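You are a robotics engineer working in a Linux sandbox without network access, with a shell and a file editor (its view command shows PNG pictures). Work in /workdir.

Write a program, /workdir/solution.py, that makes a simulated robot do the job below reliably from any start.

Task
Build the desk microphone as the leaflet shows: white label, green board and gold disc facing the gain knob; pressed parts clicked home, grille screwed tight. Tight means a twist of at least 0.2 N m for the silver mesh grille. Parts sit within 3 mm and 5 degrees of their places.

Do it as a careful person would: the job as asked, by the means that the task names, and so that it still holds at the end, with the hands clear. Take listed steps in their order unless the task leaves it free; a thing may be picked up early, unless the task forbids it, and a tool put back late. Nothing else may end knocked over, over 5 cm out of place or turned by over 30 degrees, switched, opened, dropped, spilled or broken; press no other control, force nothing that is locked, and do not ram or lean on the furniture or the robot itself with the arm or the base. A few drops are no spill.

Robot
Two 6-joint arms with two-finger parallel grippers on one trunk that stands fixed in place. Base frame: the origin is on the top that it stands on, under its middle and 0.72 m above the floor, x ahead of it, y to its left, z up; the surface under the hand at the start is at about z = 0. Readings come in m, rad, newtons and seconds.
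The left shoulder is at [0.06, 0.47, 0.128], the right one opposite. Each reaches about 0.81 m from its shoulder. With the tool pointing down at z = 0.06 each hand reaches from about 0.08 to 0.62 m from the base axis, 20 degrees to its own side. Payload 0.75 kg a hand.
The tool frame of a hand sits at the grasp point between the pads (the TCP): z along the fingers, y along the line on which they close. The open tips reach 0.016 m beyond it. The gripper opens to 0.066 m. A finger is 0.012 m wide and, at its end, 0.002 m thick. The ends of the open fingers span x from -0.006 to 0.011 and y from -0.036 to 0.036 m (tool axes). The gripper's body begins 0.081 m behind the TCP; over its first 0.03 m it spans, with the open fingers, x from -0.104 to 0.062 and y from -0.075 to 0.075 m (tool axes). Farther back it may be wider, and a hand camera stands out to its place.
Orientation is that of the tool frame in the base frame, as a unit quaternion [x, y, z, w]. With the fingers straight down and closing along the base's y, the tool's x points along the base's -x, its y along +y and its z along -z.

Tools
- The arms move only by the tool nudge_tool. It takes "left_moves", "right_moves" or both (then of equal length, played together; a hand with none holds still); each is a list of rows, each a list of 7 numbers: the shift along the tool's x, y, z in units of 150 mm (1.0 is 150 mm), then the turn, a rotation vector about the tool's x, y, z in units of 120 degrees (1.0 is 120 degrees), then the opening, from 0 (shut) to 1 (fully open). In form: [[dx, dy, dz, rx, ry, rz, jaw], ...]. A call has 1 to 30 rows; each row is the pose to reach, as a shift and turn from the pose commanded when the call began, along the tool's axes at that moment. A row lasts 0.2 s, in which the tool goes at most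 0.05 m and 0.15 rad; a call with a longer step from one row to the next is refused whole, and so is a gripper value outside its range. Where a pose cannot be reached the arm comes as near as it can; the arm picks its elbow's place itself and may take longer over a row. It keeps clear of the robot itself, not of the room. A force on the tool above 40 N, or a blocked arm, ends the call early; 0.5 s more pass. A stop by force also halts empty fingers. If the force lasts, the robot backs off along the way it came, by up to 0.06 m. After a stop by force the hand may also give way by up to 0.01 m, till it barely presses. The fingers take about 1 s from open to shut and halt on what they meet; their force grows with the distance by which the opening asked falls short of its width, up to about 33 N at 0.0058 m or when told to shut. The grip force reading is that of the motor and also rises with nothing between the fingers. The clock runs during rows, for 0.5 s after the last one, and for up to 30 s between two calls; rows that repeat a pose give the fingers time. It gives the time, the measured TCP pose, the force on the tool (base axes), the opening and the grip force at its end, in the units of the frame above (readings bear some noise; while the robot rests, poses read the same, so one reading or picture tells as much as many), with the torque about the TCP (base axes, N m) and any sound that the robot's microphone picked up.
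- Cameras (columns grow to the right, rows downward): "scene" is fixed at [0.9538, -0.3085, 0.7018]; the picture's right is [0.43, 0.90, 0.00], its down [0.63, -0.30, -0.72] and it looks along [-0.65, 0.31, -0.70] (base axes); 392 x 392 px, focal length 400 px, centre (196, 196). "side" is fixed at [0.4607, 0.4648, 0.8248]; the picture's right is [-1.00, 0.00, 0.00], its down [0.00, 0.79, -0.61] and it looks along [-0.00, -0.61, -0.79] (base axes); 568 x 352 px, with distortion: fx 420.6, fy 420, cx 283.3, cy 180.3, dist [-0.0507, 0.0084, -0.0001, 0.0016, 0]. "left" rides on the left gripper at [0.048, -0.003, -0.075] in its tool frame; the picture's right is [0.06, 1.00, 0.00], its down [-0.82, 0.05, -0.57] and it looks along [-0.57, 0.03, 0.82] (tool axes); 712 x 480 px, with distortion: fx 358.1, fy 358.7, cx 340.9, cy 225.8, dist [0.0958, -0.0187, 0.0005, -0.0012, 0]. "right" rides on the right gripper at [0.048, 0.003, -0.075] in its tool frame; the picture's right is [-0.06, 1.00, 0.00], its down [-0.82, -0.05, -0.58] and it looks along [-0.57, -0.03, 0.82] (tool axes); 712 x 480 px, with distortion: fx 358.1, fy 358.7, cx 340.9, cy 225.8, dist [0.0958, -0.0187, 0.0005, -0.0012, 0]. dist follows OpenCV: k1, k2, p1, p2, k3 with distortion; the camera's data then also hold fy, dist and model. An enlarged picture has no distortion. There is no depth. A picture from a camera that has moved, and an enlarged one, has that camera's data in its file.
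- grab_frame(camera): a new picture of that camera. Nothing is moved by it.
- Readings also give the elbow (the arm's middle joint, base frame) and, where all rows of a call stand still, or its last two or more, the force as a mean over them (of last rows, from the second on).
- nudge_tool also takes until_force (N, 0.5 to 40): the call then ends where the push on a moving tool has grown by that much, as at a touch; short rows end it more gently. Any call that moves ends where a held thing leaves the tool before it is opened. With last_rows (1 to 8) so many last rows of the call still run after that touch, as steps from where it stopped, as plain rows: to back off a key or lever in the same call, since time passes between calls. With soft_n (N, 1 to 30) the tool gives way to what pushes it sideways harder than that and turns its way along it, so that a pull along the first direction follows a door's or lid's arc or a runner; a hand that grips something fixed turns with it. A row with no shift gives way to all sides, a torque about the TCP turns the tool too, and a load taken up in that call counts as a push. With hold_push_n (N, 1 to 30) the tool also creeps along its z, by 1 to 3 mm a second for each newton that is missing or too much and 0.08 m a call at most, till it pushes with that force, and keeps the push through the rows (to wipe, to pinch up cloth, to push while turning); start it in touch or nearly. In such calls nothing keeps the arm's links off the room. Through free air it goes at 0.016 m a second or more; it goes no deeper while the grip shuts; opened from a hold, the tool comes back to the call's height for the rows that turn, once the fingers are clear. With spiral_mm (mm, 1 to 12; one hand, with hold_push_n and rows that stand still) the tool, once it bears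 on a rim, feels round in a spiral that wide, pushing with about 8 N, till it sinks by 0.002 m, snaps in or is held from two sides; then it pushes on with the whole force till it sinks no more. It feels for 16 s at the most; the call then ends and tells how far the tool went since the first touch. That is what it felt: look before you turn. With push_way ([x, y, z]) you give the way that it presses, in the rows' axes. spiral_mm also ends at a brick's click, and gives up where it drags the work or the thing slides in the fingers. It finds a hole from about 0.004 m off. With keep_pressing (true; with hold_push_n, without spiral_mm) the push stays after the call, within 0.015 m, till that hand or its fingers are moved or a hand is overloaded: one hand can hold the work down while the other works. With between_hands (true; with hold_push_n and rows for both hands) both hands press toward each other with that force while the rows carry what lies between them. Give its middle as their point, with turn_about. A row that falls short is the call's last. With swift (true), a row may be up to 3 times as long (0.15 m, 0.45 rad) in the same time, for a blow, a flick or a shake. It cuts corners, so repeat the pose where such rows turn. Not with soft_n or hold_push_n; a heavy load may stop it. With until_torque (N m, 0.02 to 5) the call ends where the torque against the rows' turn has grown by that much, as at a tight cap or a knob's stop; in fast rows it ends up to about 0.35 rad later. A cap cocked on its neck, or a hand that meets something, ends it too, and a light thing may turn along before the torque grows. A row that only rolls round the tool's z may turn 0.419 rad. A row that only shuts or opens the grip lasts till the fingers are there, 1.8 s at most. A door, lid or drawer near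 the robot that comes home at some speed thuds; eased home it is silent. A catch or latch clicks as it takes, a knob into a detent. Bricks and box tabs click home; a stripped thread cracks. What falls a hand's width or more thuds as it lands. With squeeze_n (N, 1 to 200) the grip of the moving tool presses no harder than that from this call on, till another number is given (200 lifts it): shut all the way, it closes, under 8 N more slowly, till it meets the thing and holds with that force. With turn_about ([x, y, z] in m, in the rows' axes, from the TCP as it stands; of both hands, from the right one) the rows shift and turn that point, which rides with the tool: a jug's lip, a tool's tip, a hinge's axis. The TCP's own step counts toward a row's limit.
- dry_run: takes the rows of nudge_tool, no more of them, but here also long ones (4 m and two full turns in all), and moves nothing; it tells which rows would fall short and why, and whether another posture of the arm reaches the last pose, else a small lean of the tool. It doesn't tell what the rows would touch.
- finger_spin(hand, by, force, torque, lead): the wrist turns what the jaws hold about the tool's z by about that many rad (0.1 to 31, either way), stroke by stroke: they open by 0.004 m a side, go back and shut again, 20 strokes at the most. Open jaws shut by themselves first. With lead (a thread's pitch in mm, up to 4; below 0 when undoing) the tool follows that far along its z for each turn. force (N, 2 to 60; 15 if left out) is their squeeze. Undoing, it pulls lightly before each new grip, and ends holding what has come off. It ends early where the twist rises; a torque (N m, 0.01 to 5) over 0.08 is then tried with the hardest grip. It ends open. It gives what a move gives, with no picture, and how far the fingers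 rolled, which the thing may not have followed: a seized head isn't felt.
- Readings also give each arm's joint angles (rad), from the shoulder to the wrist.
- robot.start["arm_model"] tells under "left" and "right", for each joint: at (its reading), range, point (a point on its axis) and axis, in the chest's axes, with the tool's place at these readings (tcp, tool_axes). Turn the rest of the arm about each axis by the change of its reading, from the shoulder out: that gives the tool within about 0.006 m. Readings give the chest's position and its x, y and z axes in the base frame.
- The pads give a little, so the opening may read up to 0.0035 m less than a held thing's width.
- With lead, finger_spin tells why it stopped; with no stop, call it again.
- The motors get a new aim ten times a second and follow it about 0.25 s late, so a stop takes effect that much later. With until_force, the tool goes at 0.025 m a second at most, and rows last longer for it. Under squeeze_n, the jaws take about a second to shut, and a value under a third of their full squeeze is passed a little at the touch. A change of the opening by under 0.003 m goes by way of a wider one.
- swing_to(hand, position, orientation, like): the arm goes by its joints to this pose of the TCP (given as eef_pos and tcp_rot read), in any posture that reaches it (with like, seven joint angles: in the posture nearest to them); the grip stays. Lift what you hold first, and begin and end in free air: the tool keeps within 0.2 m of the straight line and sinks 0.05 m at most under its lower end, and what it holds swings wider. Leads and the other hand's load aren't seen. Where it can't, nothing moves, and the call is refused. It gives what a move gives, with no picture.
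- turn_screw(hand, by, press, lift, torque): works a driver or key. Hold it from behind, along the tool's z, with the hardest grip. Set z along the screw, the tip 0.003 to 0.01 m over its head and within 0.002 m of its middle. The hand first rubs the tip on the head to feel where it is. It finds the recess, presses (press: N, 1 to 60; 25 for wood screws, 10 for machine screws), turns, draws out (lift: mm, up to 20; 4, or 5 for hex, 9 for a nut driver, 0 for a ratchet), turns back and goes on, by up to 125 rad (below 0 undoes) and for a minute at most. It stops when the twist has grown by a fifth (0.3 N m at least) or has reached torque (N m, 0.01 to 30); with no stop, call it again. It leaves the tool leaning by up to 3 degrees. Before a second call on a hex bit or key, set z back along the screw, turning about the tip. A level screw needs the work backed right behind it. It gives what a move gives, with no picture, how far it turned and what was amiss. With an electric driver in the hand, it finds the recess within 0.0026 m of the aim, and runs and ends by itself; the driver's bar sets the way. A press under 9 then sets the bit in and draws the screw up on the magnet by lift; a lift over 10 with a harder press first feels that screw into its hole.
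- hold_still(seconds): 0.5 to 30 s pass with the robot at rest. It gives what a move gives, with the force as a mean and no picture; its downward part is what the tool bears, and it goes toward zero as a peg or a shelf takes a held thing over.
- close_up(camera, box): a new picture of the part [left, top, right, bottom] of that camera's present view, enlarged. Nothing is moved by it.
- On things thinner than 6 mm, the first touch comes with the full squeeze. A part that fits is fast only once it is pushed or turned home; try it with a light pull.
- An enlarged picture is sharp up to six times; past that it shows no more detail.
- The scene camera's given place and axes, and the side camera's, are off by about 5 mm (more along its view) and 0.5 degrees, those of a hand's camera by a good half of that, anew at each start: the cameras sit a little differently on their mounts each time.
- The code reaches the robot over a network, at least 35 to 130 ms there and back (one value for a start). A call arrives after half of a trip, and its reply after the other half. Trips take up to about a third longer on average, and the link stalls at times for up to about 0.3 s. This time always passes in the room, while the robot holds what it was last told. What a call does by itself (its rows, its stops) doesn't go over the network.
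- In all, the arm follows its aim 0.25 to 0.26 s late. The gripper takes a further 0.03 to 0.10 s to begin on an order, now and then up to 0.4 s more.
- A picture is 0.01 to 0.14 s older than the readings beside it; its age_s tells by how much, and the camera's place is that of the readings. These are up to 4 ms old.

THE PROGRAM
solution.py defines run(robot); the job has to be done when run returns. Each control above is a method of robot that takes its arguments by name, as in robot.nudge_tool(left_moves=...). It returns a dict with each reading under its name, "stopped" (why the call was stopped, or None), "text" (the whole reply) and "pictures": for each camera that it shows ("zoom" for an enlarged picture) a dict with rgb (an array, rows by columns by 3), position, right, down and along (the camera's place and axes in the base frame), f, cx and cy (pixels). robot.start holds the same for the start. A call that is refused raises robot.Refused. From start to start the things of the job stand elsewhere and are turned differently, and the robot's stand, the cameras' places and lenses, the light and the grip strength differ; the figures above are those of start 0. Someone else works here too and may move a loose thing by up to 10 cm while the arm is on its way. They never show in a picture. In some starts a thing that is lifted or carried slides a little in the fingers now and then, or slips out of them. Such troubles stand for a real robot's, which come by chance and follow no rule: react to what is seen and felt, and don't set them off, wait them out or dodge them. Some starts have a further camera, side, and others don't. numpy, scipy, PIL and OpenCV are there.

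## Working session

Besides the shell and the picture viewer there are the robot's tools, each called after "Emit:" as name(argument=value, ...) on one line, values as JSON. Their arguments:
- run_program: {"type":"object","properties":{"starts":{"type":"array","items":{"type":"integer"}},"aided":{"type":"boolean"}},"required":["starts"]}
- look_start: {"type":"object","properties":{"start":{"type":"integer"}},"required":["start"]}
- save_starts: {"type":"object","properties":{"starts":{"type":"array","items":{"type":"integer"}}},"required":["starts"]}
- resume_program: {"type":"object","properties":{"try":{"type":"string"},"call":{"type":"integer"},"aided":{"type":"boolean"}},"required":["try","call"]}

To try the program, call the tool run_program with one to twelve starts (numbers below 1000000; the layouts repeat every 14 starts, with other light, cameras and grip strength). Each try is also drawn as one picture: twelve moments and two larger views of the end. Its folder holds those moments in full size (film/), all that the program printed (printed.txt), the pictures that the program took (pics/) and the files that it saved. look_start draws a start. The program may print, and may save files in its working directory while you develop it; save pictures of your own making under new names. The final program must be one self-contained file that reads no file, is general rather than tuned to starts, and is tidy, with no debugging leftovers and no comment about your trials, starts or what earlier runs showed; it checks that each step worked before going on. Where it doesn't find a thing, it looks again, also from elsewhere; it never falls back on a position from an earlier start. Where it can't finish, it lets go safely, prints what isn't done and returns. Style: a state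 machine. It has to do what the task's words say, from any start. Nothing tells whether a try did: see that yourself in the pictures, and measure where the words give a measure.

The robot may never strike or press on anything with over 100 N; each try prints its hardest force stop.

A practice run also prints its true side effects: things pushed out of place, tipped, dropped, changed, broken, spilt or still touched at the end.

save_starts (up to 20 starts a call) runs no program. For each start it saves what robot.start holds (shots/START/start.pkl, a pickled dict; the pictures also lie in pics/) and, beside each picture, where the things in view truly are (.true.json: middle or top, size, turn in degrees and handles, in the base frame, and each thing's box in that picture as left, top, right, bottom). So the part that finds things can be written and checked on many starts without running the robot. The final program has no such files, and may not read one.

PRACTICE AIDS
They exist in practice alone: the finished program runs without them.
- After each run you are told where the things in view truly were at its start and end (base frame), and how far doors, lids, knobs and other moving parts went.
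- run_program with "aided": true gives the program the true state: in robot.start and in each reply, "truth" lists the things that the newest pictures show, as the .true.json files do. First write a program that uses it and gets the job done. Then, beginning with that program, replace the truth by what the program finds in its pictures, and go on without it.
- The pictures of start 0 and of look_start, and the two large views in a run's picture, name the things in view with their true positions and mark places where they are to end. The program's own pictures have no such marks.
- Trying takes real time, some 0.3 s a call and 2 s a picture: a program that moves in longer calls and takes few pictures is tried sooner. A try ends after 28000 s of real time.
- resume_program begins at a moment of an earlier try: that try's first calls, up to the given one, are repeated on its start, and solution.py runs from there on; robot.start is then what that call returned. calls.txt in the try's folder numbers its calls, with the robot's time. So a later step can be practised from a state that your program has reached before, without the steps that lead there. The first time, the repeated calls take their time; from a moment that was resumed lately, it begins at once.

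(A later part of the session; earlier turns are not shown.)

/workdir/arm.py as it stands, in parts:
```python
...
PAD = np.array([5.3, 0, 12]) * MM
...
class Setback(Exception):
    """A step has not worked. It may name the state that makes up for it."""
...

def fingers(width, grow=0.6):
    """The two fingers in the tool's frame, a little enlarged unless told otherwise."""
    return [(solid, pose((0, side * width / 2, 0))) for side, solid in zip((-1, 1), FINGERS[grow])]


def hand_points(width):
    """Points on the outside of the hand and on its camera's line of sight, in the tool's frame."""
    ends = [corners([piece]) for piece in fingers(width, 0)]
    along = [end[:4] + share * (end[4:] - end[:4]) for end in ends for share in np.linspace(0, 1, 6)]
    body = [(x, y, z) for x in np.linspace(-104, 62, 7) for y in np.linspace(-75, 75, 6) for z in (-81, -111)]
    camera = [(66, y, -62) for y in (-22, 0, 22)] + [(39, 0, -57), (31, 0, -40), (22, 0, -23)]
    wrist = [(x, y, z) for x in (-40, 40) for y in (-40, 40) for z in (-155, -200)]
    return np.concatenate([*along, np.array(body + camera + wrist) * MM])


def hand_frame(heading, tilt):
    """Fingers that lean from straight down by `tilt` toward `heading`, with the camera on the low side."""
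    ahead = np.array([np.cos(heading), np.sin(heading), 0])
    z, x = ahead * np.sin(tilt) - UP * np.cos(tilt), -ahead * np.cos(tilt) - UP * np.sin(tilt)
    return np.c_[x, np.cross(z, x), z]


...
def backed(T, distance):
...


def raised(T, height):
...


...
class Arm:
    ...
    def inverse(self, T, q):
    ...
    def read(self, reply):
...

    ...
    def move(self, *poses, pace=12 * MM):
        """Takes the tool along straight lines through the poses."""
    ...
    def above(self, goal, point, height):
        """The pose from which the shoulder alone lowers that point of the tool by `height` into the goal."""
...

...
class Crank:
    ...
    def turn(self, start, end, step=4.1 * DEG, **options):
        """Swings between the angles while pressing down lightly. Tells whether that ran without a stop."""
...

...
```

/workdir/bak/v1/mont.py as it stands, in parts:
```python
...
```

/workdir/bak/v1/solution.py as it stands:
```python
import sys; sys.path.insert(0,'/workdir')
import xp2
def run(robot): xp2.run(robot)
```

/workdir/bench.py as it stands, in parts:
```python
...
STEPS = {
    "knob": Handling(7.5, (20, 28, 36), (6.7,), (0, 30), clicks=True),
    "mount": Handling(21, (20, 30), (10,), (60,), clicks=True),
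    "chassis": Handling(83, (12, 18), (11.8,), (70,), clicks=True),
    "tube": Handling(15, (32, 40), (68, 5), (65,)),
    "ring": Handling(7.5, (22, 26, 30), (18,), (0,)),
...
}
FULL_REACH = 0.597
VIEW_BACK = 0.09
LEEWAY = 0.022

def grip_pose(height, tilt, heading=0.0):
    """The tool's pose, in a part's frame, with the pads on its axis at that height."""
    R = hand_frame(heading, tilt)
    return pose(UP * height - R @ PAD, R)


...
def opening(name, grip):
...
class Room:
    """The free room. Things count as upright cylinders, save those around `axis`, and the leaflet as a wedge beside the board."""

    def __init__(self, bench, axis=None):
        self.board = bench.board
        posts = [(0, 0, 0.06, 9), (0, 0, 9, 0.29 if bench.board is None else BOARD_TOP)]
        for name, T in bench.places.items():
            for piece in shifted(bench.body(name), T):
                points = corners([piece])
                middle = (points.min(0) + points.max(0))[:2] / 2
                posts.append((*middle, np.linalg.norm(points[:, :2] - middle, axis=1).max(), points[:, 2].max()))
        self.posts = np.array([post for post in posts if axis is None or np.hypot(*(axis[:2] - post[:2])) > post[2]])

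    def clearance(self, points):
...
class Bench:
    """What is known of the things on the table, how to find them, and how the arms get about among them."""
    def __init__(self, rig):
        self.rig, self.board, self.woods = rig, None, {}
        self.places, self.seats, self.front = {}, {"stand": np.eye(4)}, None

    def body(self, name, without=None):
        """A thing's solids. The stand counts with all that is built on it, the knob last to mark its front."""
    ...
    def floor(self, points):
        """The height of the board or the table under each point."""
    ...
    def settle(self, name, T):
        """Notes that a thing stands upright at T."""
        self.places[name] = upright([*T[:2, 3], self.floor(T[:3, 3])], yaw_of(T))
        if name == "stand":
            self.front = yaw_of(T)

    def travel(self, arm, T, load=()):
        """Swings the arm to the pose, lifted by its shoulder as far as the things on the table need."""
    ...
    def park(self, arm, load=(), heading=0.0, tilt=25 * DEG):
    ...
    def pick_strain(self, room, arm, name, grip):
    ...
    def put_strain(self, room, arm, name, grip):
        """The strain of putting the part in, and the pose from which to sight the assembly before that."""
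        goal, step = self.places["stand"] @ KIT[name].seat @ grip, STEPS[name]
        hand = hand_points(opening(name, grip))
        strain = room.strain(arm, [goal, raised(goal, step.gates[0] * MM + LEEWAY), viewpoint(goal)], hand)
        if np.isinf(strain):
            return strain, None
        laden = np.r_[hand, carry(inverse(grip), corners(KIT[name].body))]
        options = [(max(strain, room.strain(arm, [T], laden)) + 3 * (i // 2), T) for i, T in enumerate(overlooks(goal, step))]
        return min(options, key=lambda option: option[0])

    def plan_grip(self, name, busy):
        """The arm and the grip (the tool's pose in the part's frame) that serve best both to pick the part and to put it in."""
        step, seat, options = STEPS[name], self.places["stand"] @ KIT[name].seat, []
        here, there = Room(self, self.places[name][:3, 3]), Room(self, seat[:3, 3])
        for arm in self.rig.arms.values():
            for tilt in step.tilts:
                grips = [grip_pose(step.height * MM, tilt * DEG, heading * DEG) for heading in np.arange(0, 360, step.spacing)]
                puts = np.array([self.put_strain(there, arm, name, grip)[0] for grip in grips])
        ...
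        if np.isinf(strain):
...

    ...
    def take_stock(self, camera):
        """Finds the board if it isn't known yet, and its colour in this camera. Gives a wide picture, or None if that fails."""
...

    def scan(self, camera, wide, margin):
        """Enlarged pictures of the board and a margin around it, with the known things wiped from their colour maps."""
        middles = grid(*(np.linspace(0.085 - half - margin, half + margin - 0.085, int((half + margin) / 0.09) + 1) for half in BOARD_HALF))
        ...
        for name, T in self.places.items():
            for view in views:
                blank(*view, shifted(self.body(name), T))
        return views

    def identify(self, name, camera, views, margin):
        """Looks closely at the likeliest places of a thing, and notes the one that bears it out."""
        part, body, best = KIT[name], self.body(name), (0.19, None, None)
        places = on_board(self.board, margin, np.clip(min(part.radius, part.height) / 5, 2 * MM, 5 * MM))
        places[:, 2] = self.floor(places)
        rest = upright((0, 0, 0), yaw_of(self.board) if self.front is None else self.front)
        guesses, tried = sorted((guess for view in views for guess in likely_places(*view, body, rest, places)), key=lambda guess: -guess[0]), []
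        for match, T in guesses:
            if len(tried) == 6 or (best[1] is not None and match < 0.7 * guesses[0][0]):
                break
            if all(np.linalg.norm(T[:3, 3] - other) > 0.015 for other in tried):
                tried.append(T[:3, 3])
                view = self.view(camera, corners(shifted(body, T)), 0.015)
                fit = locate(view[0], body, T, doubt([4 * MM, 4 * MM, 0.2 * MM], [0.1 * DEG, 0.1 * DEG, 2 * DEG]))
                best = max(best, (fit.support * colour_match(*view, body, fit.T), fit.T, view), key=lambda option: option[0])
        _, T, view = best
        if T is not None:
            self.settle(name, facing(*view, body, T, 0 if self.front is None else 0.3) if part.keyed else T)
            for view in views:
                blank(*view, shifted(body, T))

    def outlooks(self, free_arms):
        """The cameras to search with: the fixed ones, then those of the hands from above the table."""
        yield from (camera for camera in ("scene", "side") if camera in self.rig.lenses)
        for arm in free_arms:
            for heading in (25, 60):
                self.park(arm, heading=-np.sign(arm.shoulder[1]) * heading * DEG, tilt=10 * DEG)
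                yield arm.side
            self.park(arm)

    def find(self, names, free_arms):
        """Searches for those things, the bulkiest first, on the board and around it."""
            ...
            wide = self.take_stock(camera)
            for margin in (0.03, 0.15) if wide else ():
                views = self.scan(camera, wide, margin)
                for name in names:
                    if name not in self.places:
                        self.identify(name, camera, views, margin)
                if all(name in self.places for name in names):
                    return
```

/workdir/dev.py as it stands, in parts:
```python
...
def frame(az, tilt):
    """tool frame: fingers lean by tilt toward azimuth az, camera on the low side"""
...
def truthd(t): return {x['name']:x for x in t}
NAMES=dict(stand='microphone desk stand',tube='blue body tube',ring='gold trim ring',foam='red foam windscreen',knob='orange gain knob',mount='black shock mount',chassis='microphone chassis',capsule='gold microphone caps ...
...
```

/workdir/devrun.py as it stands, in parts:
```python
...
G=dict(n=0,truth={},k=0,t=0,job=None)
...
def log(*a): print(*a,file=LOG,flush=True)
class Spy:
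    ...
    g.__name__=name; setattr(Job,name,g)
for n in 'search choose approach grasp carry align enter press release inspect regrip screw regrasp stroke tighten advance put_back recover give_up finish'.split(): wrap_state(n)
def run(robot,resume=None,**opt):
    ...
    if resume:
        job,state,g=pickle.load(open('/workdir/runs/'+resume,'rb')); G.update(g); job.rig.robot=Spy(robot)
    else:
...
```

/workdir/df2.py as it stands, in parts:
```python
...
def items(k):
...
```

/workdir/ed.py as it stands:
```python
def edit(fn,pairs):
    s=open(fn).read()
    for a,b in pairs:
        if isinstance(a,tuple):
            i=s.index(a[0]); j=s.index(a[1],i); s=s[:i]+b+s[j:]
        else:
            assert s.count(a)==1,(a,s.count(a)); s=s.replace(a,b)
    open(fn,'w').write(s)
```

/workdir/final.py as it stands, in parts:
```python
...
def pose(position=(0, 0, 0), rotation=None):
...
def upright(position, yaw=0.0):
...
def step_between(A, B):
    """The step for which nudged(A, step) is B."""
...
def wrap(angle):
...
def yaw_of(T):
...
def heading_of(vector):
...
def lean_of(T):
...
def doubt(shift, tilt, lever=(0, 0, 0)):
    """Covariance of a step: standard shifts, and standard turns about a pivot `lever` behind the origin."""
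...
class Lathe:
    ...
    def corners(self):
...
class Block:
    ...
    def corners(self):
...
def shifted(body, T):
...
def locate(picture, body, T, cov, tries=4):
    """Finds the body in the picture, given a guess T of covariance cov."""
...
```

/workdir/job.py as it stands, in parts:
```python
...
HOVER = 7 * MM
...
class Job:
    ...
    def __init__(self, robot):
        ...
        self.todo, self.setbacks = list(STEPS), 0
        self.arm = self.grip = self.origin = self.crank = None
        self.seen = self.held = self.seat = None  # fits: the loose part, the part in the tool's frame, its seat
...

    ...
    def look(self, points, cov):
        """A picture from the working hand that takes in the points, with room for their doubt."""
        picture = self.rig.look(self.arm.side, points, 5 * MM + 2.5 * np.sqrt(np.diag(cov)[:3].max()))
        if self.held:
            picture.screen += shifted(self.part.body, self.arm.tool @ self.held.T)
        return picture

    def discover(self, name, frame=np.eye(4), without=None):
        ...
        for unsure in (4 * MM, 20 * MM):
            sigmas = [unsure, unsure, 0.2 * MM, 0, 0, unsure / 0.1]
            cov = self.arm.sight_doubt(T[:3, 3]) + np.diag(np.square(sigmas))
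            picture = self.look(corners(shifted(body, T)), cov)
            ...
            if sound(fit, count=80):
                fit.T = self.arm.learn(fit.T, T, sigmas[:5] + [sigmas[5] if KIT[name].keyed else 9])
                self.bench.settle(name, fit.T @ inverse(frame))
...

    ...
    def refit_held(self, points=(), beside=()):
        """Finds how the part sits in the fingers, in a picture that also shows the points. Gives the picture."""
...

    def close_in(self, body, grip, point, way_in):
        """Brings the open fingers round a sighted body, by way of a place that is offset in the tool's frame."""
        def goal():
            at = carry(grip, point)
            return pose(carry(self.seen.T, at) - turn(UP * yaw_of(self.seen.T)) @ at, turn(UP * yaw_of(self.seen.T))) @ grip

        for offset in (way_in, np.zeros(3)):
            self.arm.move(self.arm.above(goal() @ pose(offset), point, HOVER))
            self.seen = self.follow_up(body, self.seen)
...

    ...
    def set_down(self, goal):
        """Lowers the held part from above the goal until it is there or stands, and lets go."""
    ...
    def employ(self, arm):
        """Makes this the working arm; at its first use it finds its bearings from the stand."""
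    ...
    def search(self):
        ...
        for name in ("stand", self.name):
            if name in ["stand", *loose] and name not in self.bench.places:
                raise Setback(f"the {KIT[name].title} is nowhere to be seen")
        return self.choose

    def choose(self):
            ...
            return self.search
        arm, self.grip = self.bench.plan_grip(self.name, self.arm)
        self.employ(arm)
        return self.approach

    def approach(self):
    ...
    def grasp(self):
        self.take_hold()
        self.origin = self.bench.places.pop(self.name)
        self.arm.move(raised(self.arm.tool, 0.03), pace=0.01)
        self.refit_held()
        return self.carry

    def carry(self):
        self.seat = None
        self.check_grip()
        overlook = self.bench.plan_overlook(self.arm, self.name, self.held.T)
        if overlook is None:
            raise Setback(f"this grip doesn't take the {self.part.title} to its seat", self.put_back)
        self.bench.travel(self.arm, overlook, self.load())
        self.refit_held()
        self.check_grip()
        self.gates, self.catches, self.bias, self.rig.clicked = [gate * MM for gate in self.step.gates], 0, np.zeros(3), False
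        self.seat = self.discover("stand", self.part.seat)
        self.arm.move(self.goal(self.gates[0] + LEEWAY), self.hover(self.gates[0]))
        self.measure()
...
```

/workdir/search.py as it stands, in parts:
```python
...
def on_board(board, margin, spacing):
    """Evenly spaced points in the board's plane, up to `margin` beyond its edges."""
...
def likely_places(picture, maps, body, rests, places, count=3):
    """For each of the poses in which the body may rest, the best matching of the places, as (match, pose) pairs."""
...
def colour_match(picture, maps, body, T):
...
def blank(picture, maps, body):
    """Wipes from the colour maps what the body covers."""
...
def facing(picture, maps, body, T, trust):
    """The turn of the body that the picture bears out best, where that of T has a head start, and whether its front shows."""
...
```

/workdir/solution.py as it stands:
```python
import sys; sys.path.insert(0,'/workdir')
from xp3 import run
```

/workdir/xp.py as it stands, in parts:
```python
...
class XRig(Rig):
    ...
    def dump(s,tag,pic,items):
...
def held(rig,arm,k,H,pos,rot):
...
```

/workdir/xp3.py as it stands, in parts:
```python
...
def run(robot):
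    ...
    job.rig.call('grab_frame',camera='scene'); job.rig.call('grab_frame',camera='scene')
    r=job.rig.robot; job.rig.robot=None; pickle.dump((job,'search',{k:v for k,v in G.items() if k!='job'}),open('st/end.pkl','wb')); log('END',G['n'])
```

```bash
cd /workdir && cat > e1.py <<'EOF'
from ed import edit
edit('arm.py',[
(('def hand_points(','def hand_frame'),'''def hand_points(width):
    """Points on the outside of the hand, in the tool's frame."""
    ends = [corners([piece]) for piece in fingers(width, 0)]
    return np.concatenate([*(end[:4] + share * (end[4:] - end[:4]) for end in ends for share in np.linspace(0, 1, 6)), HAND_BODY])


'''),
('''

def fingers(width''','''HAND_BODY = MM * np.array([
    *((x, y, z) for x in np.linspace(-104, 62, 7) for y in np.linspace(-75, 75, 6) for z in (-81, -111)),  # the gripper
    *((66, y, -62) for y in (-22, 0, 22)), (39, 0, -57), (31, 0, -40), (22, 0, -23),  # the camera and its line of sight
    *((x, y, z) for x in (-40, 40) for y in (-40, 40) for z in (-155, -200))])  # the wrist


def fingers(width'''),
])
edit('bench.py',[
('''FULL_REACH = 0.597
''','''TOPPLES = {  # the leans, and turns about its own axis, at which a fallen part comes to rest
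    "knob": [(90, 0), (180, 0)], "mount": [(42, 0), (90, 0), (180, 0)], "chassis": [(92, 0), (92, 90), (92, 180), (92, 270)],
    "tube": [(90, 0)], "ring": [], "capsule": [(77, 0), (77, 180), (98, 90), (98, 270)], "grille": [(90, 0), (180, 0)], "foam": [(90, 0)]}
FULL_REACH = 0.597
'''),
('''def grip_pose(height''','''def toppled(T):
    return lean_of(T) > 14 * DEG


def resting(name, R):
    """The pose in which a part, so turned, rests with its middle over the origin."""
    points = corners(KIT[name].body) @ R.T
    return pose(-np.r_[(points.min(0) + points.max(0))[:2] / 2, points[:, 2].min()], R)


def all_rests(name):
    angles = [(heading, *tip) for tip in [(0, 0), *TOPPLES[name]] for heading in range(0, 360, 30 if KIT[name].keyed or tip[0] % 180 else 360)]
    return [resting(name, R) for R in Rotation.from_euler("ZXZ", angles, degrees=True).as_matrix()]


def grip_pose(height'''),
('''    """The free room. Things count as upright cylinders, save those around `axis`, and the leaflet as a wedge beside the board."""

    def __init__(self, bench, axis=None):''','''    """The free room. The leaflet counts as a wedge beside the board, and things as upright cylinders, save `without` and those around `axis`."""

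    def __init__(self, bench, axis=None, without=None):'''),
('''            for piece in shifted(bench.body(name), T):
''','''            for piece in shifted(bench.body(name), T) if name != without else ():
'''),
('''        self.places, self.seats, self.front = {}, {"stand": np.eye(4)}, None
''','''        self.places, self.seats, self.front = {}, {"stand": np.eye(4)}, None
        self.upset = set()  # the parts that may have toppled or turned
'''),
('''        """Notes that a thing stands upright at T."""
        self.places[name] = upright([*T[:2, 3], self.floor(T[:3, 3])], yaw_of(T))
''','''        """Notes that a thing is at T."""
        self.places[name] = T if toppled(T) else upright([*T[:2, 3], self.floor(T[:3, 3])], yaw_of(T))
'''),
('''that serve best both to pick the part and to put it in."""''','''that serve best both to pick the part and to put it in, or None."""'''),
('''        if np.isinf(strain):
            raise Setback(f"no arm has room to take the {KIT[name].title} to its seat")
        return arm, grip
''','''        return (arm, grip) if np.isfinite(strain) else None

    def grazes(self, T):
        points = carry(T, HAND_BODY)
        return (points[:, 2] - self.floor(points)).min() < 7 * MM

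    def crosswise_grips(self, name):
        """Grips on a part, however it lies, that close along a level line across its axis."""
        T, at = self.places[name], UP * STEPS[name].height * MM
        lying = abs(T[2, 2]) < 0.9
        headings = heading_of(T[:3, 2 if lying else 0]) + np.arange(0, 360, 180 if lying else 90) * DEG
        frames = [hand_frame(heading, tilt * DEG) for heading in headings for tilt in range(-42, 61, 6)]
        picks = [pose(carry(T, at) - R @ PAD, R) for R in frames]
        return [inverse(T) @ pick for pick in picks if not self.grazes(pick)]

    def better_rests(self, name, grip, outward):
        """Ways to set a gripped part down, each with its drawback. At best it is tipped upright and faces the front."""
        T, lean = self.places[name], lean_of(self.places[name])
        hinge = max((way * (T @ grip)[:3, 1] for way in (-1, 1)), key=lambda axis: (turn(axis * np.pi / 2) @ T[:3, 2])[2])
        tip = lean if lean < 120 * DEG else 90 * DEG
        for share, drawback in ((1, 0), (0.87, 6), (0, 60)) if toppled(T) else ((0, 0),):
            for yaw in range(0, 360, 30):
                rest = resting(name, turn(UP * yaw * DEG) @ turn(hinge * tip * share) @ T[:3, :3])
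                if toppled(rest):  # the next grip is easiest with the foot away from the arm
                    yield rest, drawback + 8 * wrap(heading_of(-rest[:3, 2]) - outward) ** 2
                else:
                    yield rest, drawback + KIT[name].keyed * wrap(yaw_of(rest) - self.front) ** 2

    def plan_righting(self, name):
        """The arm, the grip and the pose on a free spot that leave a toppled or awkward part easier to take."""
        room, options = Room(self, self.places[name][:3, 3], name), [(np.inf,)]
        spots = sorted(on_board(self.board, -0.05, 0.05), key=lambda spot: -room.clearance(spot[None]))[:12]
        for arm in self.rig.arms.values():
            for grip in self.crosswise_grips(name):
                pick, hand = self.pick_strain(room, arm, name, grip), hand_points(opening(name, grip))
                for spot in spots:
                    for rest, drawback in self.better_rests(name, grip, heading_of(spot - arm.shoulder)) if pick < options[-1][0] else ():
                        goal = pose(spot) @ rest @ grip
                        if pick + drawback < options[-1][0] and not self.grazes(goal):
                            strain = pick + drawback + room.strain(arm, [goal, raised(goal, 0.04), backed(goal, 0.035)], hand)
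                            options += [(strain, arm, grip, pose(spot) @ rest)] if strain < options[-1][0] else []
        if len(options) == 1:
            raise Setback(f"no arm has room to take the {KIT[name].title}")
        return options[-1][1:]
'''),
('''    def scan(self, camera, wide, margin):
        """Enlarged pictures of the board and a margin around it, with the known things wiped from their colour maps."""''',
'''    def scan(self, camera, wide, margin, sought):
        """Enlarged pictures of the board and a margin around it, with the other things wiped from their colour maps."""'''),
('''            for view in views:
                blank(*view, shifted(self.body(name), T))
        return views
''','''            for view in views if name not in sought else ():
                blank(*view, shifted(self.body(name), T))
        return views
'''),
(('    def identify(','    def outlooks'),'''    def identify(self, name, camera, views, margin):
        """Looks closely at the likeliest poses of a thing, and notes the one that bears it out. Tells whether that is settled."""
        part, body, upset, best = KIT[name], self.body(name), name in self.upset, (0.19, None, None)
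        places = on_board(self.board, margin, np.clip(min(part.radius, part.height) / 5, 2 * MM, 5 * MM))
        places[:, 2] = self.floor(places)
        rests = all_rests(name) if upset else [upright((0, 0, 0), yaw_of(self.board) if self.front is None else self.front)]
        guesses, tried = sorted((guess for view in views for guess in likely_places(*view, body, rests, places)), key=lambda guess: -guess[0]), []
        for match, T in guesses:
            if len(tried) == (16 if upset else 6) or (best[1] is not None and match < (0.5 if upset else 0.7) * guesses[0][0]):
                break
            if all(np.linalg.norm(step_between(T, other) / np.repeat([0.015, 50 * DEG], 3)) > 1 for other in tried):
                tried.append(T)
                view = self.view(camera, corners(shifted(body, T)), 0.015)
                loose = doubt([4 * MM, 4 * MM, 1 * MM], [4 * DEG, 4 * DEG, 12 * DEG], T[:3, 3] - corners(shifted(body, T)).mean(0))
                fit = locate(view[0], body, T, loose if upset else doubt([4 * MM, 4 * MM, 0.2 * MM], [0.1 * DEG, 0.1 * DEG, 2 * DEG]))
                merit = fit.support * colour_match(*view, body, fit.T) * (0.9 if toppled(fit.T) else 1)
                best = max(best, (merit, fit.T, view), key=lambda option: option[0])
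        _, T, view = best
        if T is None:
            return False
        front_shows = True
        if part.keyed and not toppled(T):
            T, front_shows = facing(*view, body, T, (0, 0) if upset else (0.2, 0 if self.front is None else 0.3))
        self.settle(name, T)
        for view in views:
            blank(*view, shifted(body, T))
        return front_shows or not upset

'''),
('''            for margin in (0.03, 0.15) if wide else ():
                views = self.scan(camera, wide, margin)
                for name in names:
                    if name not in self.places:
                        self.identify(name, camera, views, margin)
                if all(name in self.places for name in names):
                    return
''','''            for margin in ((0.2,) if self.upset & set(names) else (0.03, 0.15)) if wide else ():
                views = self.scan(camera, wide, margin, names)
                names = [name for name in names if not self.identify(name, camera, views, margin)]
                if not names:
                    return
'''),
])
edit('job.py',[
('self.arm = self.grip = self.origin = self.crank = None','self.arm = self.grip = self.origin = self.spot = self.crank = None'),
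('''            sigmas = [unsure, unsure, 0.2 * MM, 0, 0, unsure / 0.1]
''','''            sigmas = [unsure, unsure, *((3 * MM, 4 * DEG, 4 * DEG, 8 * DEG) if name in self.bench.upset else (0.2 * MM, 0, 0, unsure / 0.1))]
'''),
('sigmas[:5] + [sigmas[5] if KIT[name].keyed else 9])','sigmas[:5] + [sigmas[5] if KIT[name].keyed or toppled(T) else 9])'),
('''    def close_in(self, body, grip, point, way_in):
        """Brings the open fingers round a sighted body, by way of a place that is offset in the tool's frame."""
        def goal():
            at = carry(grip, point)
            return pose(carry(self.seen.T, at) - turn(UP * yaw_of(self.seen.T)) @ at, turn(UP * yaw_of(self.seen.T))) @ grip
''','''    def close_in(self, body, grip, point, way_in):
        """Brings the open fingers round a sighted body, by way of a place that is offset in the tool's frame."""
        rest = self.origin if self.spot is not None else np.eye(4)

        def goal():
            at, R = carry(grip, point), turn(UP * yaw_of(self.seen.T @ inverse(rest))) @ rest[:3, :3]
            return pose(carry(self.seen.T, at) - R @ at, R) @ grip
'''),
('''            if name in ["stand", *loose] and name not in self.bench.places:
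''','''            if name in ["stand", *loose] and name not in self.bench.places:
                self.bench.upset |= {name} - {"stand"}
'''),
('''        if self.held:
            return self.carry
        if self.name in self.bench.seats:''','''        if self.held:
            return self.carry if self.spot is None else self.set_right
        if self.name in self.bench.seats:'''),
('''        arm, self.grip = self.bench.plan_grip(self.name, self.arm)
        self.employ(arm)
        return self.approach
''','''        plan = None if toppled(self.bench.places[self.name]) else self.bench.plan_grip(self.name, self.arm)
        if plan is None:
            raise Setback(f"no grip takes the {self.part.title} to its seat the way it lies", self.rearrange)
        (arm, self.grip), self.spot = plan, None
        self.employ(arm)
        return self.approach

    def rearrange(self):
        arm, self.grip, self.spot = self.bench.plan_righting(self.name)
        self.employ(arm)
        return self.approach
'''),
('''        self.origin = self.bench.places.pop(self.name)
        self.arm.move(raised(self.arm.tool, 0.03), pace=0.01)
        self.refit_held()
        return self.carry
''','''        self.origin = self.bench.places.pop(self.name)
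        self.bench.upset.add(self.name)
        self.arm.move(raised(self.arm.tool, 0.03), pace=0.01)
        self.refit_held()
        return self.choose

    def set_right(self):
        """Sets the held part down on its free spot, and leaves it to be sought anew."""
        self.bench.travel(self.arm, raised(self.spot @ self.grip, 0.04), self.load())
        self.refit_held()
        self.arm.move(self.arm.above(self.spot @ inverse(self.held.T), PAD, 2 * HOVER))
        self.set_down(self.spot @ inverse(self.held.T))
        self.bench.settle(self.name, self.spot)
        self.bench.park(self.arm)
        del self.bench.places[self.name]
        return self.search
'''),
])
edit('devrun.py',[("advance put_back","advance rearrange set_right put_back")])
EOF
python3 e1.py && cat > xp4.py <<'EOF'
"""after the drops of run 037: find everything, log against truth"""
import devrun,pickle
from devrun import *
def load(robot):
    devrun.LOG=open('log.txt','w'); os.makedirs('o',exist_ok=True); os.makedirs('st',exist_ok=True)
    s=open('/workdir/cur.txt').read().split()
    for f in s:
        job,state,g=pickle.load(open('/workdir/runs/'+f,'rb'))
        if abs(g['t']-robot.start['time_s'])<3.1 and np.allclose(g['truth'][NAMES['stand']]['centre'],truthd(robot.start['truth'])[NAMES['stand']]['centre'],atol=.003): break
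    else: raise KeyError
    G.update(g); job.rig.robot=Spy(robot); G['job']=job; G['dump']=1; job.spot=getattr(job,'spot',None); return job
def check(job,names):
    for n in names:
        t=G['truth'][NAMES[n]]; T=job.bench.places.get(n)
        if T is None: log('FOUND',n,'none','true',t['centre'],t['tilt']); continue
        c=carry(T,UP*KIT[n].height/2); log('FOUND',n,'off',((c-t['centre'])/MM).round(0),'lean %.0f true %.0f'%(lean_of(T)/DEG,t['tilt']),'xyaw %.0f true %.0f'%(heading_of(T[:3,0])/DEG,t['yaw']))
def run(robot):
    job=load(robot); b=job.bench; b.upset=set(STEPS); b.places={'stand':b.places['stand']}; t0=time.time()
    rv=B.Bench.view; views=[]
    def view(s,camera,*a):
        v=rv(s,camera,*a); p=v[0]; views.append(dict(png=cv2.imencode('.png',p.rgb)[1],camera=p.camera,f=p.f,centre=p.centre,screen=p.screen,name=camera,who=sys._getframe(1).f_code.co_name)); return v
    B.Bench.view=view
    ri=B.Bench.identify
    def ident(s,name,camera,*a):
        t=time.time(); r=ri(s,name,camera,*a); log('IDENT',name,camera,r,'%.0fs'%(time.time()-t)); check(job,[name]); return r
    B.Bench.identify=ident
    try: b.find(list(STEPS),list(job.rig.arms.values()))
    except Exception: log(traceback.format_exc())
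    B.Bench.view=rv; B.Bench.identify=ri
    pickle.dump(views,open('views.pkl','wb'))
    r=job.rig.robot; job.rig.robot=None; pickle.dump((job,'choose',{k:v for k,v in G.items() if k!='job'}),open('st/end.pkl','wb')); log('END',G['n'],time.time()-t0)
EOF
echo 037_start0/st/end.pkl 037_start13/st/end.pkl 037_start15/st/end.pkl 037_start5/st/end.pkl > cur.txt
printf "import sys; sys.path.insert(0,'/workdir')\nfrom xp4 import run\n" > solution.py; python3 -c "import xp4"
```

```text
(no output)
```

Emit:
resume_program(try="037_start0", call=182, aided=true)

```text
start 0: the program ran to its end; ended at 659 s after 330 calls; force stops 0; side effects: none; picture: runs/038_start0/film.png
truly, at the start (base frame, m): microphone desk stand middle [0.36, -0.074, 0.037], turned 136.0 degrees; blue body tube middle [0.584, -0.18, 0.032], turned 136.0 degrees; gold trim ring middle [0.315, 0.081, 0.012], turned 136.0 degrees; red foam windscreen middle [0.247, 0.148, 0.036], turned 136.0 degrees; orange gain knob middle [0.509, -0.107, 0.014], turned 136.0 degrees; black shock mount middle [0.446, -0.186, 0.023], turned 136.0 degrees; microphone chassis middle [0.514, -0.252, 0.056], turned 136.0 degrees; gold microphone capsule middle [0.246, 0.01, 0.027], turned 136.0 degrees; silver mesh grille middle [0.178, 0.076, 0.036], turned 136.0 degrees; leaflet middle [0.2, -0.284, 0.133], turned 129.0 degrees; microphone kit board middle [0.388, -0.045, 0.004], turned 136.0 degrees
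truly, at the end (base frame, m): microphone desk stand middle [0.36, -0.074, 0.037], turned 136.0 degrees; blue body tube middle [0.475, -0.111, 0.03], turned -132.0 degrees; gold trim ring middle [0.345, 0.02, 0.012], turned -173.0 degrees; red foam windscreen middle [0.436, 0.062, 0.036], turned -154.0 degrees; orange gain knob middle [0.512, -0.104, 0.014], turned 140.0 degrees; black shock mount middle [0.398, -0.148, 0.024], turned 140.0 degrees; microphone chassis middle [0.513, -0.253, 0.056], turned 136.0 degrees; gold microphone capsule middle [0.273, -0.043, 0.02], turned -164.0 degrees; silver mesh grille middle [0.212, 0.13, 0.031], turned -92.0 degrees; leaflet middle [0.2, -0.284, 0.133], turned 129.0 degrees; orange t-shirt middle [0.573, -0.514, 0.028], its own corners (two of the hem, then the upper outer ends) [[0.684, -0.469, 0.002], [0.53, -0.476, 0.001], [0.558, -0.475, 0.017], [0.657, -0.544, 0.001]], the middle of its top edge [0.509, -0.546, 0.006], 21% lying open
```

```bash
cd /workdir && grep "FOUND\|IDENT\|END\|Error\|File" runs/038_start0/log.txt | cut -c1-200
```

```text
IDENT chassis scene True 111s
FOUND chassis off [6. 9. 0.] lean 0 true 0 xyaw 45 true 136
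IDENT foam scene True 18s
FOUND foam off [ 6. 10. -2.] lean 90 true 90 xyaw -154 true -154
IDENT grille scene False 51s
FOUND grille none true [0.212, 0.13, 0.031] 90
IDENT mount scene False 69s
FOUND mount none true [0.398, -0.148, 0.024] 6
IDENT tube scene True 21s
FOUND tube off [ 6.  9. -2.] lean 90 true 90 xyaw -132 true -132
IDENT capsule scene True 104s
FOUND capsule off [9. 9. 1.] lean 79 true 77 xyaw -167 true -164
IDENT ring scene True 2s
FOUND ring off [ 7. 10.  0.] lean 0 true 0 xyaw -0 true -173
IDENT knob scene True 21s
FOUND knob off [7. 9. 0.] lean 0 true 0 xyaw -0 true 140
IDENT grille side True 47s
FOUND grille off [-3. -1. -4.] lean 89 true 90 xyaw -93 true -92
IDENT mount side False 52s
FOUND mount off [-4.  0. -1.] lean 0 true 6 xyaw 140 true 140
IDENT mount left False 70s
FOUND mount off [-4.  0. -1.] lean 0 true 6 xyaw 140 true 140
IDENT mount left False 72s
FOUND mount off [ 6. 12. -1.] lean 0 true 6 xyaw 139 true 140
IDENT mount right False 64s
FOUND mount off [ 6. 12. -1.] lean 0 true 6 xyaw 139 true 140
IDENT mount right False 78s
FOUND mount off [ 6.  9. -1.] lean 0 true 6 xyaw 49 true 140
END 512 912.5051267147064
```

```bash
cd /workdir && grep -v FOUND runs/038_start0/log.txt | cut -c1-100 | head -120; python3 - <<'EOF'
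import pickle
v=pickle.load(open('/workdir/runs/038_start0/views.pkl','rb')); import itertools
print([(k,len(list(g))) for k,g in itertools.groupby((x['name'],x['who']) for x in v)])
EOF
```

```text
    206 identify s0.47 n634 d 2.1 -0.3 -1.9 0.4 -0.2 -13.8
    207 identify s0.37 n611 d 2.2 -0.4 -1.6 0.4 -0.3 1.7
    208 identify s0.42 n616 d -1.1 2.9 -1.7 0.4 -0.3 13.8
    209 identify s0.45 n561 d 2.1 -0.3 -1.9 0.4 -0.3 -13.5
    210 identify s0.49 n572 d 2.1 -0.3 -2.0 0.4 -0.4 16.3
    211 identify s0.14 n291 d -0.0 5.1 0.5 -0.1 -0.7 1.0
    212 identify s0.04 n425 d 8.2 0.1 1.2 -1.3 1.4 4.1
    213 identify s0.04 n537 d 1.0 1.6 0.7 0.4 0.9 0.7
    214 identify s0.04 n469 d 4.3 2.9 -0.4 -0.3 -0.2 0.4
    215 identify s0.05 n426 d -7.3 -5.4 -1.2 -0.8 -1.7 2.2
    216 identify s0.05 n457 d 12.3 3.0 1.4 -0.7 2.2 7.4
    217 identify s0.06 n476 d 0.6 -2.1 1.3 0.1 1.5 12.0
    218 identify s0.16 n302 d 13.1 13.7 -10.4 0.8 11.2 12.5
    219 identify s0.19 n296 d 14.1 7.6 -3.9 1.0 3.6 -1.1
    220 identify s0.08 n373 d -6.7 1.9 0.1 1.5 1.7 -3.1
    221 identify s0.07 n419 d -5.4 -3.9 0.7 -0.7 0.6 -4.3
IDENT chassis scene True 111s
    222 identify s0.79 n149 d -4.5 -1.2 -2.5 -0.6 1.5 -4.5
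    223 identify s0.56 n152 d 1.1 0.3 -4.8 -6.4 -3.6 -1.1
    224 identify s0.38 n150 d 4.4 3.3 0.3 -1.0 -0.9 18.1
    225 identify s0.28 n148 d -1.2 0.9 -0.5 -0.3 0.2 3.1
    226 identify s0.43 n152 d -9.4 -9.1 -1.4 -3.3 2.7 -26.2
    227 identify s0.21 n150 d 1.9 8.3 2.3 -1.5 4.0 -11.4
    228 identify s0.22 n147 d 4.8 6.8 -0.2 8.0 2.9 4.7
    229 identify s0.23 n150 d 13.0 -2.0 2.5 -0.2 4.4 2.6
    230 identify s0.24 n146 d 9.5 -2.6 0.4 0.1 -1.2 -11.9
    231 identify s0.78 n151 d 14.0 -21.9 -2.7 1.6 -6.9 25.6
    232 identify s0.24 n146 d 14.1 -13.6 1.7 0.2 -4.4 -11.5
    233 identify s0.17 n149 d 4.9 -5.0 -2.3 0.4 -3.2 -6.1
    234 identify s0.27 n151 d -12.4 8.7 -2.4 -1.1 3.6 31.4
    235 identify s0.29 n150 d -5.9 -25.0 -0.4 0.5 1.7 14.8
    236 identify s0.22 n146 d 16.1 -13.3 -6.8 -5.1 -8.8 4.8
    237 identify s0.19 n152 d 19.0 -15.1 -0.4 -2.8 -1.7 -11.9
IDENT foam scene True 18s
    238 identify s0.13 n180 d -5.5 3.4 0.9 -1.0 0.3 -5.6
    239 identify s0.07 n181 d -9.7 5.0 1.3 -2.2 0.8 -17.8
    240 identify s0.13 n178 d 0.1 8.5 -1.1 1.4 1.7 19.4
    241 identify s0.14 n180 d -4.9 9.3 1.3 -1.4 0.5 -7.7
    242 identify s0.06 n224 d 0.1 1.0 -2.6 -2.1 3.4 5.0
    243 identify s0.14 n182 d -1.2 -6.8 -2.2 3.8 -2.9 12.8
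    244 identify s0.15 n178 d 12.0 -13.3 -1.5 -1.8 -0.6 -14.4
    245 identify s0.49 n196 d 0.1 -4.9 5.2 -1.5 -9.1 -7.3
    246 identify s0.14 n177 d -7.3 -1.8 2.5 3.6 -3.2 14.8
    247 identify s0.11 n161 d 6.0 8.2 2.7 -3.3 -2.2 14.3
    248 identify s0.14 n180 d -7.3 9.7 1.5 -1.7 0.6 -11.7
    249 identify s0.15 n178 d -10.0 15.3 0.1 -3.3 -0.4 16.7
    250 identify s0.14 n236 d -9.9 -6.1 0.9 1.0 0.4 14.9
    251 identify s0.06 n182 d 2.8 2.3 -0.0 -0.3 0.2 -6.8
    252 identify s0.14 n204 d 6.4 -6.1 -3.6 2.5 -4.3 10.0
    253 identify s0.19 n210 d -2.4 -13.2 -2.9 2.6 2.5 -12.7
IDENT grille scene False 51s
    254 identify s0.05 n271 d -1.9 3.9 0.4 -1.9 0.8 -0.3
    255 identify s0.17 n289 d -2.3 1.1 2.3 4.3 -6.1 6.4
    256 identify s0.17 n286 d -3.8 -2.2 2.3 -6.9 -3.2 -4.5
    257 identify s0.04 n308 d -0.9 0.2 0.1 0.2 -0.6 0.1
    258 identify s0.12 n279 d -6.8 2.5 1.3 1.9 -2.7 9.1
    259 identify s0.14 n326 d 4.5 6.4 1.5 -4.5 -1.3 22.1
    260 identify s0.09 n219 d 7.2 -3.7 -3.3 9.9 6.3 8.9
    261 identify s0.12 n353 d -3.8 5.8 0.3 8.5 -3.5 3.6
    262 identify s0.06 n260 d 1.7 5.1 0.1 0.2 -0.9 4.1
    263 identify s0.02 n238 d -0.5 -0.1 -0.1 0.6 0.0 1.3
    264 identify s0.11 n282 d -6.7 -3.4 0.3 -4.3 -3.1 -1.9
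    265 identify s0.16 n288 d -3.3 5.1 -0.2 1.1 0.9 6.2
    266 identify s0.08 n399 d -5.9 -6.5 0.3 -1.5 0.7 -2.2
    267 identify s0.16 n336 d -4.2 1.7 1.5 -3.4 -1.9 0.0
    268 identify s0.01 n269 d 0.2 4.9 0.3 -2.4 0.3 -0.1
    269 identify s0.25 n123 d -5.1 -11.6 -0.0 -4.3 2.8 -26.0
IDENT mount scene False 69s
    270 identify s0.63 n264 d -1.2 6.6 -2.1 2.1 -1.3 -12.1
    271 identify s0.63 n267 d -7.4 -1.9 -2.2 -1.8 1.6 -12.0
    272 identify s0.29 n266 d -6.4 -8.0 -0.2 -13.5 2.7 2.9
    273 identify s0.62 n271 d 8.2 7.3 -2.3 2.4 -2.6 18.0
    274 identify s0.61 n268 d -7.1 -5.8 -2.2 -2.1 2.9 18.0
    275 identify s0.11 n271 d 8.7 -5.3 -1.2 -4.2 3.2 -33.7
    276 identify s0.10 n265 d -7.0 -4.0 -0.8 3.1 -3.7 29.0
    277 identify s0.33 n266 d 11.7 -2.8 3.4 -8.6 7.2 19.1
    278 identify s0.34 n267 d 2.1 8.5 -3.9 -7.9 7.8 19.0
    279 identify s0.12 n274 d -1.0 3.1 1.3 -2.8 1.8 -3.8
    280 identify s0.13 n274 d 1.7 1.5 -1.7 -4.0 2.5 -2.6
    281 identify s0.14 n269 d 5.1 -5.3 -2.6 2.4 -6.7 28.4
    282 identify s0.09 n273 d 8.3 5.3 -1.1 0.1 1.8 9.8
    283 identify s0.29 n266 d 12.4 -13.7 -0.9 -13.2 1.9 -8.6
    284 identify s0.09 n186 d -4.1 1.9 2.2 -4.2 2.6 -2.4
    285 identify s0.09 n186 d -1.6 -0.0 -1.4 -4.2 2.7 -2.4
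IDENT tube scene True 21s
    286 identify s0.65 n106 d -0.4 -2.4 -7.7 -6.7 17.3 -15.6
    287 identify s0.19 n102 d 7.4 -3.8 0.7 -3.1 1.0 2.7
    288 identify s0.24 n116 d -0.1 -1.3 0.1 -1.1 -0.8 -3.3
    289 identify s0.18 n100 d -0.9 -2.0 1.1 2.5 -0.7 -3.0
    290 identify s0.21 n103 d 1.5 -0.2 0.7 -1.7 4.9 3.6
    291 identify s0.21 n104 d -1.0 10.1 1.6 0.7 4.1 4.9
    292 identify s0.19 n100 d -11.7 1.6 -1.0 1.8 -4.2 -17.3
    293 identify s0.17 n105 d -1.9 7.1 -0.1 3.1 4.5 -4.4
    294 identify s0.17 n103 d -1.1 -8.0 0.9 5.7 3.5 8.4
    295 identify s0.22 n117 d 7.9 9.2 -1.1 2.2 -1.6 6.4
    296 identify s0.06 n67 d -4.9 -8.4 1.1 -0.8 -2.1 -15.7
    297 identify s0.12 n75 d -5.8 13.2 1.7 1.0 -1.5 5.7
    298 identify s0.17 n80 d -5.0 15.7 1.7 -2.3 -0.0 -10.2
    299 identify s0.25 n100 d -16.5 -3.9 1.4 7.1 3.1 -1.7
    300 identify s0.20 n100 d -6.5 12.4 -0.6 4.4 0.1 -15.7
    301 identify s0.17 n117 d -0.6 1.2 -2.5 -2.2 6.5 5.1
IDENT capsule scene True 104s
    302 identify s0.71 n232 d -1.3 0.9 -0.6 0.4 -0.6 -0.0
IDENT ring scene True 2s
    303 identify s0.61 n82 d 0.0 -0.7 0.2 0.4 1.6 -0.0
    304 identify s0.28 n52 d -2.7 2.2 0.6 -2.8 0.3 -8.5
    305 identify s0.20 n52 d 5.0 -3.6 -0.2 -0.2 1.7 0.2
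    306 identify s0.17 n53 d -8.9 -0.8 0.6 0.0 -0.8 -0.4
    307 identify s0.21 n84 d 9.6 -16.4 0.6 -3.5 3.3 13.7
    308 identify s0.18 n54 d 6.6 -10.8 -1.0 -2.8 4.7 3.8
    309 identify s0.35 n51 d 0.5 1.0 -0.5 0.0 2.3 -1.5
    310 identify s0.21 n55 d -6.8 -3.0 0.3 -0.3 -1.7 -0.2
    311 identify s0.17 n53 d -4.6 -2.8 0.2 -0.3 1.7 0.1
    312 identify s0.30 n53 d -1.8 -3.7 0.3 1.4 -0.9 -4.1
    313 identify s0.23 n86 d -10.4 0.4 1.4 -5.4 3.7 -4.5
    314 identify s0.55 n53 d 0.9 -1.3 0.1 0.7 -0.7 -0.0
    315 identify s0.21 n83 d 16.2 -4.4 -0.6 0.7 -0.6 22.1
    316 identify s0.21 n52 d 8.2 -1.9 -0.1 1.6 -0.0 0.7
    317 identify s0.14 n84 d 2.4 -10.9 -0.1 0.0 1.4 -0.4
    318 identify s0.09 n81 d -6.3 -10.6 0.3 0.4 -0.3 7.7
[(('scene', 'scan'), 22), (('scene', 'identify'), 113), (('side', 'scan'), 21), (('side', 'identify'), 32), (('left', 'scan'), 13), (('left', 'identify'), 16), (('left', 'scan'), 19), (('left', 'identify'), 16), (('right', 'scan'), 15), (('right', 'identify'), 16), (('right', 'scan'), 19), (('right', 'identify'), 16)]
```

```bash
cd /workdir && o=runs/038_start0/o; python3 mont.py 4 0.55 $o/0206*jpg $o/0210*jpg $o/0238*jpg $o/0245*jpg $o/0254*jpg $o/0255*jpg $o/0286*jpg $o/0314*jpg $(ls $o/*jpg | tail -80 | awk 'NR%16==1')
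```

```text
(no output)
```

View /workdir/pics/m.png

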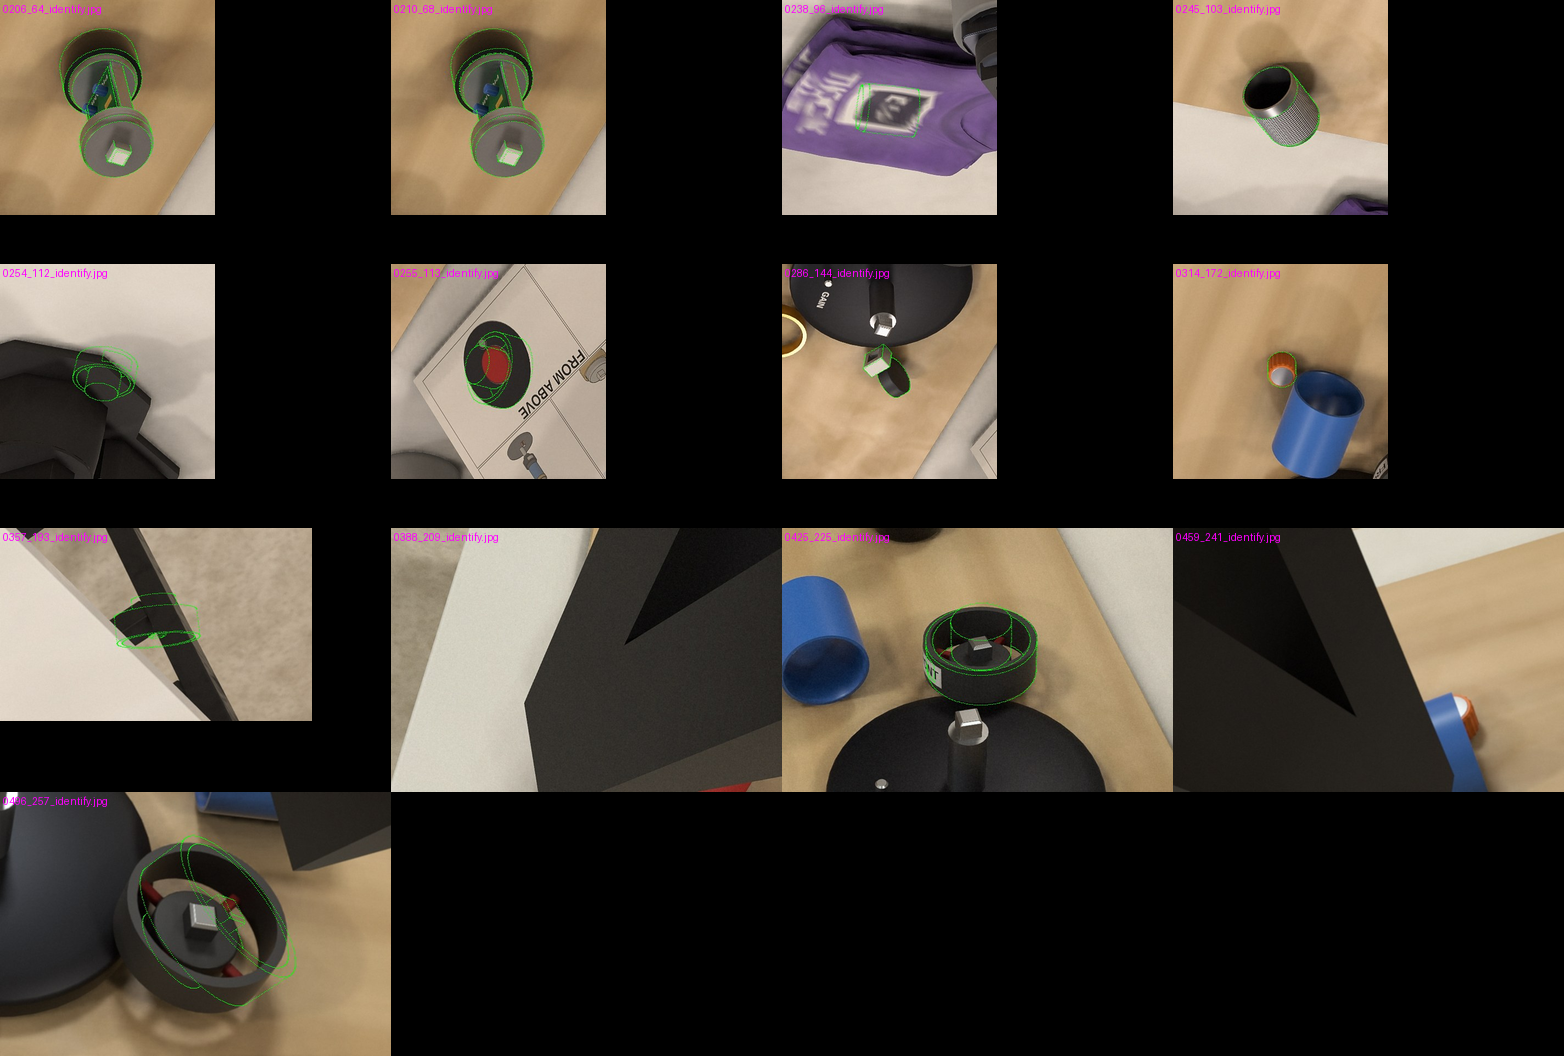

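```bash
cd /workdir && cat > xp5.py <<'EOF'
"""after the drops of run 037: save scans"""
from xp4 import *
def run(robot):
    job=load(robot); b=job.bench; b.upset=set(STEPS); b.places={'stand':b.places['stand']}; views=[]
    def keep(p,camera,who): views.append(dict(png=cv2.imencode('.png',p.rgb)[1],camera=p.camera,f=p.f,centre=p.centre,screen=p.screen,name=camera,who=who))
    for camera in ('scene','side'):
        if camera not in b.rig.lenses: continue
        wide=b.take_stock(camera); keep(wide,camera,'wide')
        for p,m in b.scan(camera,wide,.15,STEPS): keep(p,camera,'scan')
        for n in STEPS:
            keep(b.rig.look(camera,[G['truth'][NAMES[n]]['centre']],.07),camera,'close')
    pickle.dump(views,open('views.pkl','wb'))
    r=job.rig.robot; job.rig.robot=None; pickle.dump((job,'choose',{k:v for k,v in G.items() if k!='job'}),open('st/end.pkl','wb')); log('END',G['n'])
EOF
printf "import sys; sys.path.insert(0,'/workdir')\nfrom xp5 import run\n" > solution.py; python3 -c "import xp5"
```

```text
(no output)
```

Emit:
resume_program(try="037_start13", call=170, aided=true)

```text
start 13: the program ran to its end; ended at 300 s after 65 calls; force stops 0; side effects: none; picture: runs/039_start13/film.png
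truly, at the start (base frame, m): microphone desk stand middle [0.274, -0.014, 0.037], turned 48.0 degrees; blue body tube middle [0.174, -0.241, 0.032], turned 48.0 degrees; gold trim ring middle [0.427, 0.035, 0.012], turned 48.0 degrees; red foam windscreen middle [0.492, 0.105, 0.036], turned 48.0 degrees; orange gain knob middle [0.245, -0.164, 0.014], turned 48.0 degrees; black shock mount middle [0.165, -0.104, 0.023], turned 48.0 degrees; microphone chassis middle [0.101, -0.174, 0.056], turned 48.0 degrees; gold microphone capsule middle [0.354, 0.103, 0.027], turned 48.0 degrees; silver mesh grille middle [0.418, 0.173, 0.036], turned 48.0 degrees; leaflet middle [0.154, 0.234, 0.133], turned 47.0 degrees; microphone kit board middle [0.303, -0.041, 0.004], turned 48.0 degrees; folded purple t-shirt middle [0.502, 0.461, 0.031], turned 46.0 degrees; folded purple t-shirt middle [0.503, 0.453, 0.01], turned 44.0 degrees
truly, at the end (base frame, m): microphone desk stand middle [0.274, -0.014, 0.037], turned 48.0 degrees; blue body tube middle [0.226, -0.183, 0.038], turned 17.0 degrees; gold trim ring middle [0.495, 0.061, 0.012], turned 41.0 degrees; red foam windscreen middle [0.501, -0.018, 0.036], turned 55.0 degrees; orange gain knob middle [0.245, -0.164, 0.014], turned 48.0 degrees; black shock mount middle [0.392, 0.098, 0.027], turned 119.0 degrees; microphone chassis middle [0.055, -0.08, 0.026], turned 43.0 degrees; gold microphone capsule middle [0.378, 0.065, 0.015], turned -62.0 degrees; silver mesh grille middle [0.465, 0.148, 0.031], turned 75.0 degrees; folded purple t-shirt middle [0.502, 0.461, 0.031], turned 46.0 degrees; teal t-shirt middle [0.341, 0.633, 0.028], its own corners (two of the hem, then the upper outer ends) [[0.296, 0.744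, 0.002], [0.303, 0.589, 0.001], [0.302, 0.618, 0.017], [0.371, 0.717, 0.001]], the middle of its top edge [0.374, 0.568, 0.006], 21% lying open; folded purple t-shirt middle [0.503, 0.453, 0.01], turned 44.0 degrees; leaflet middle [0.154, 0.234, 0.133], turned 47.0 degrees
```

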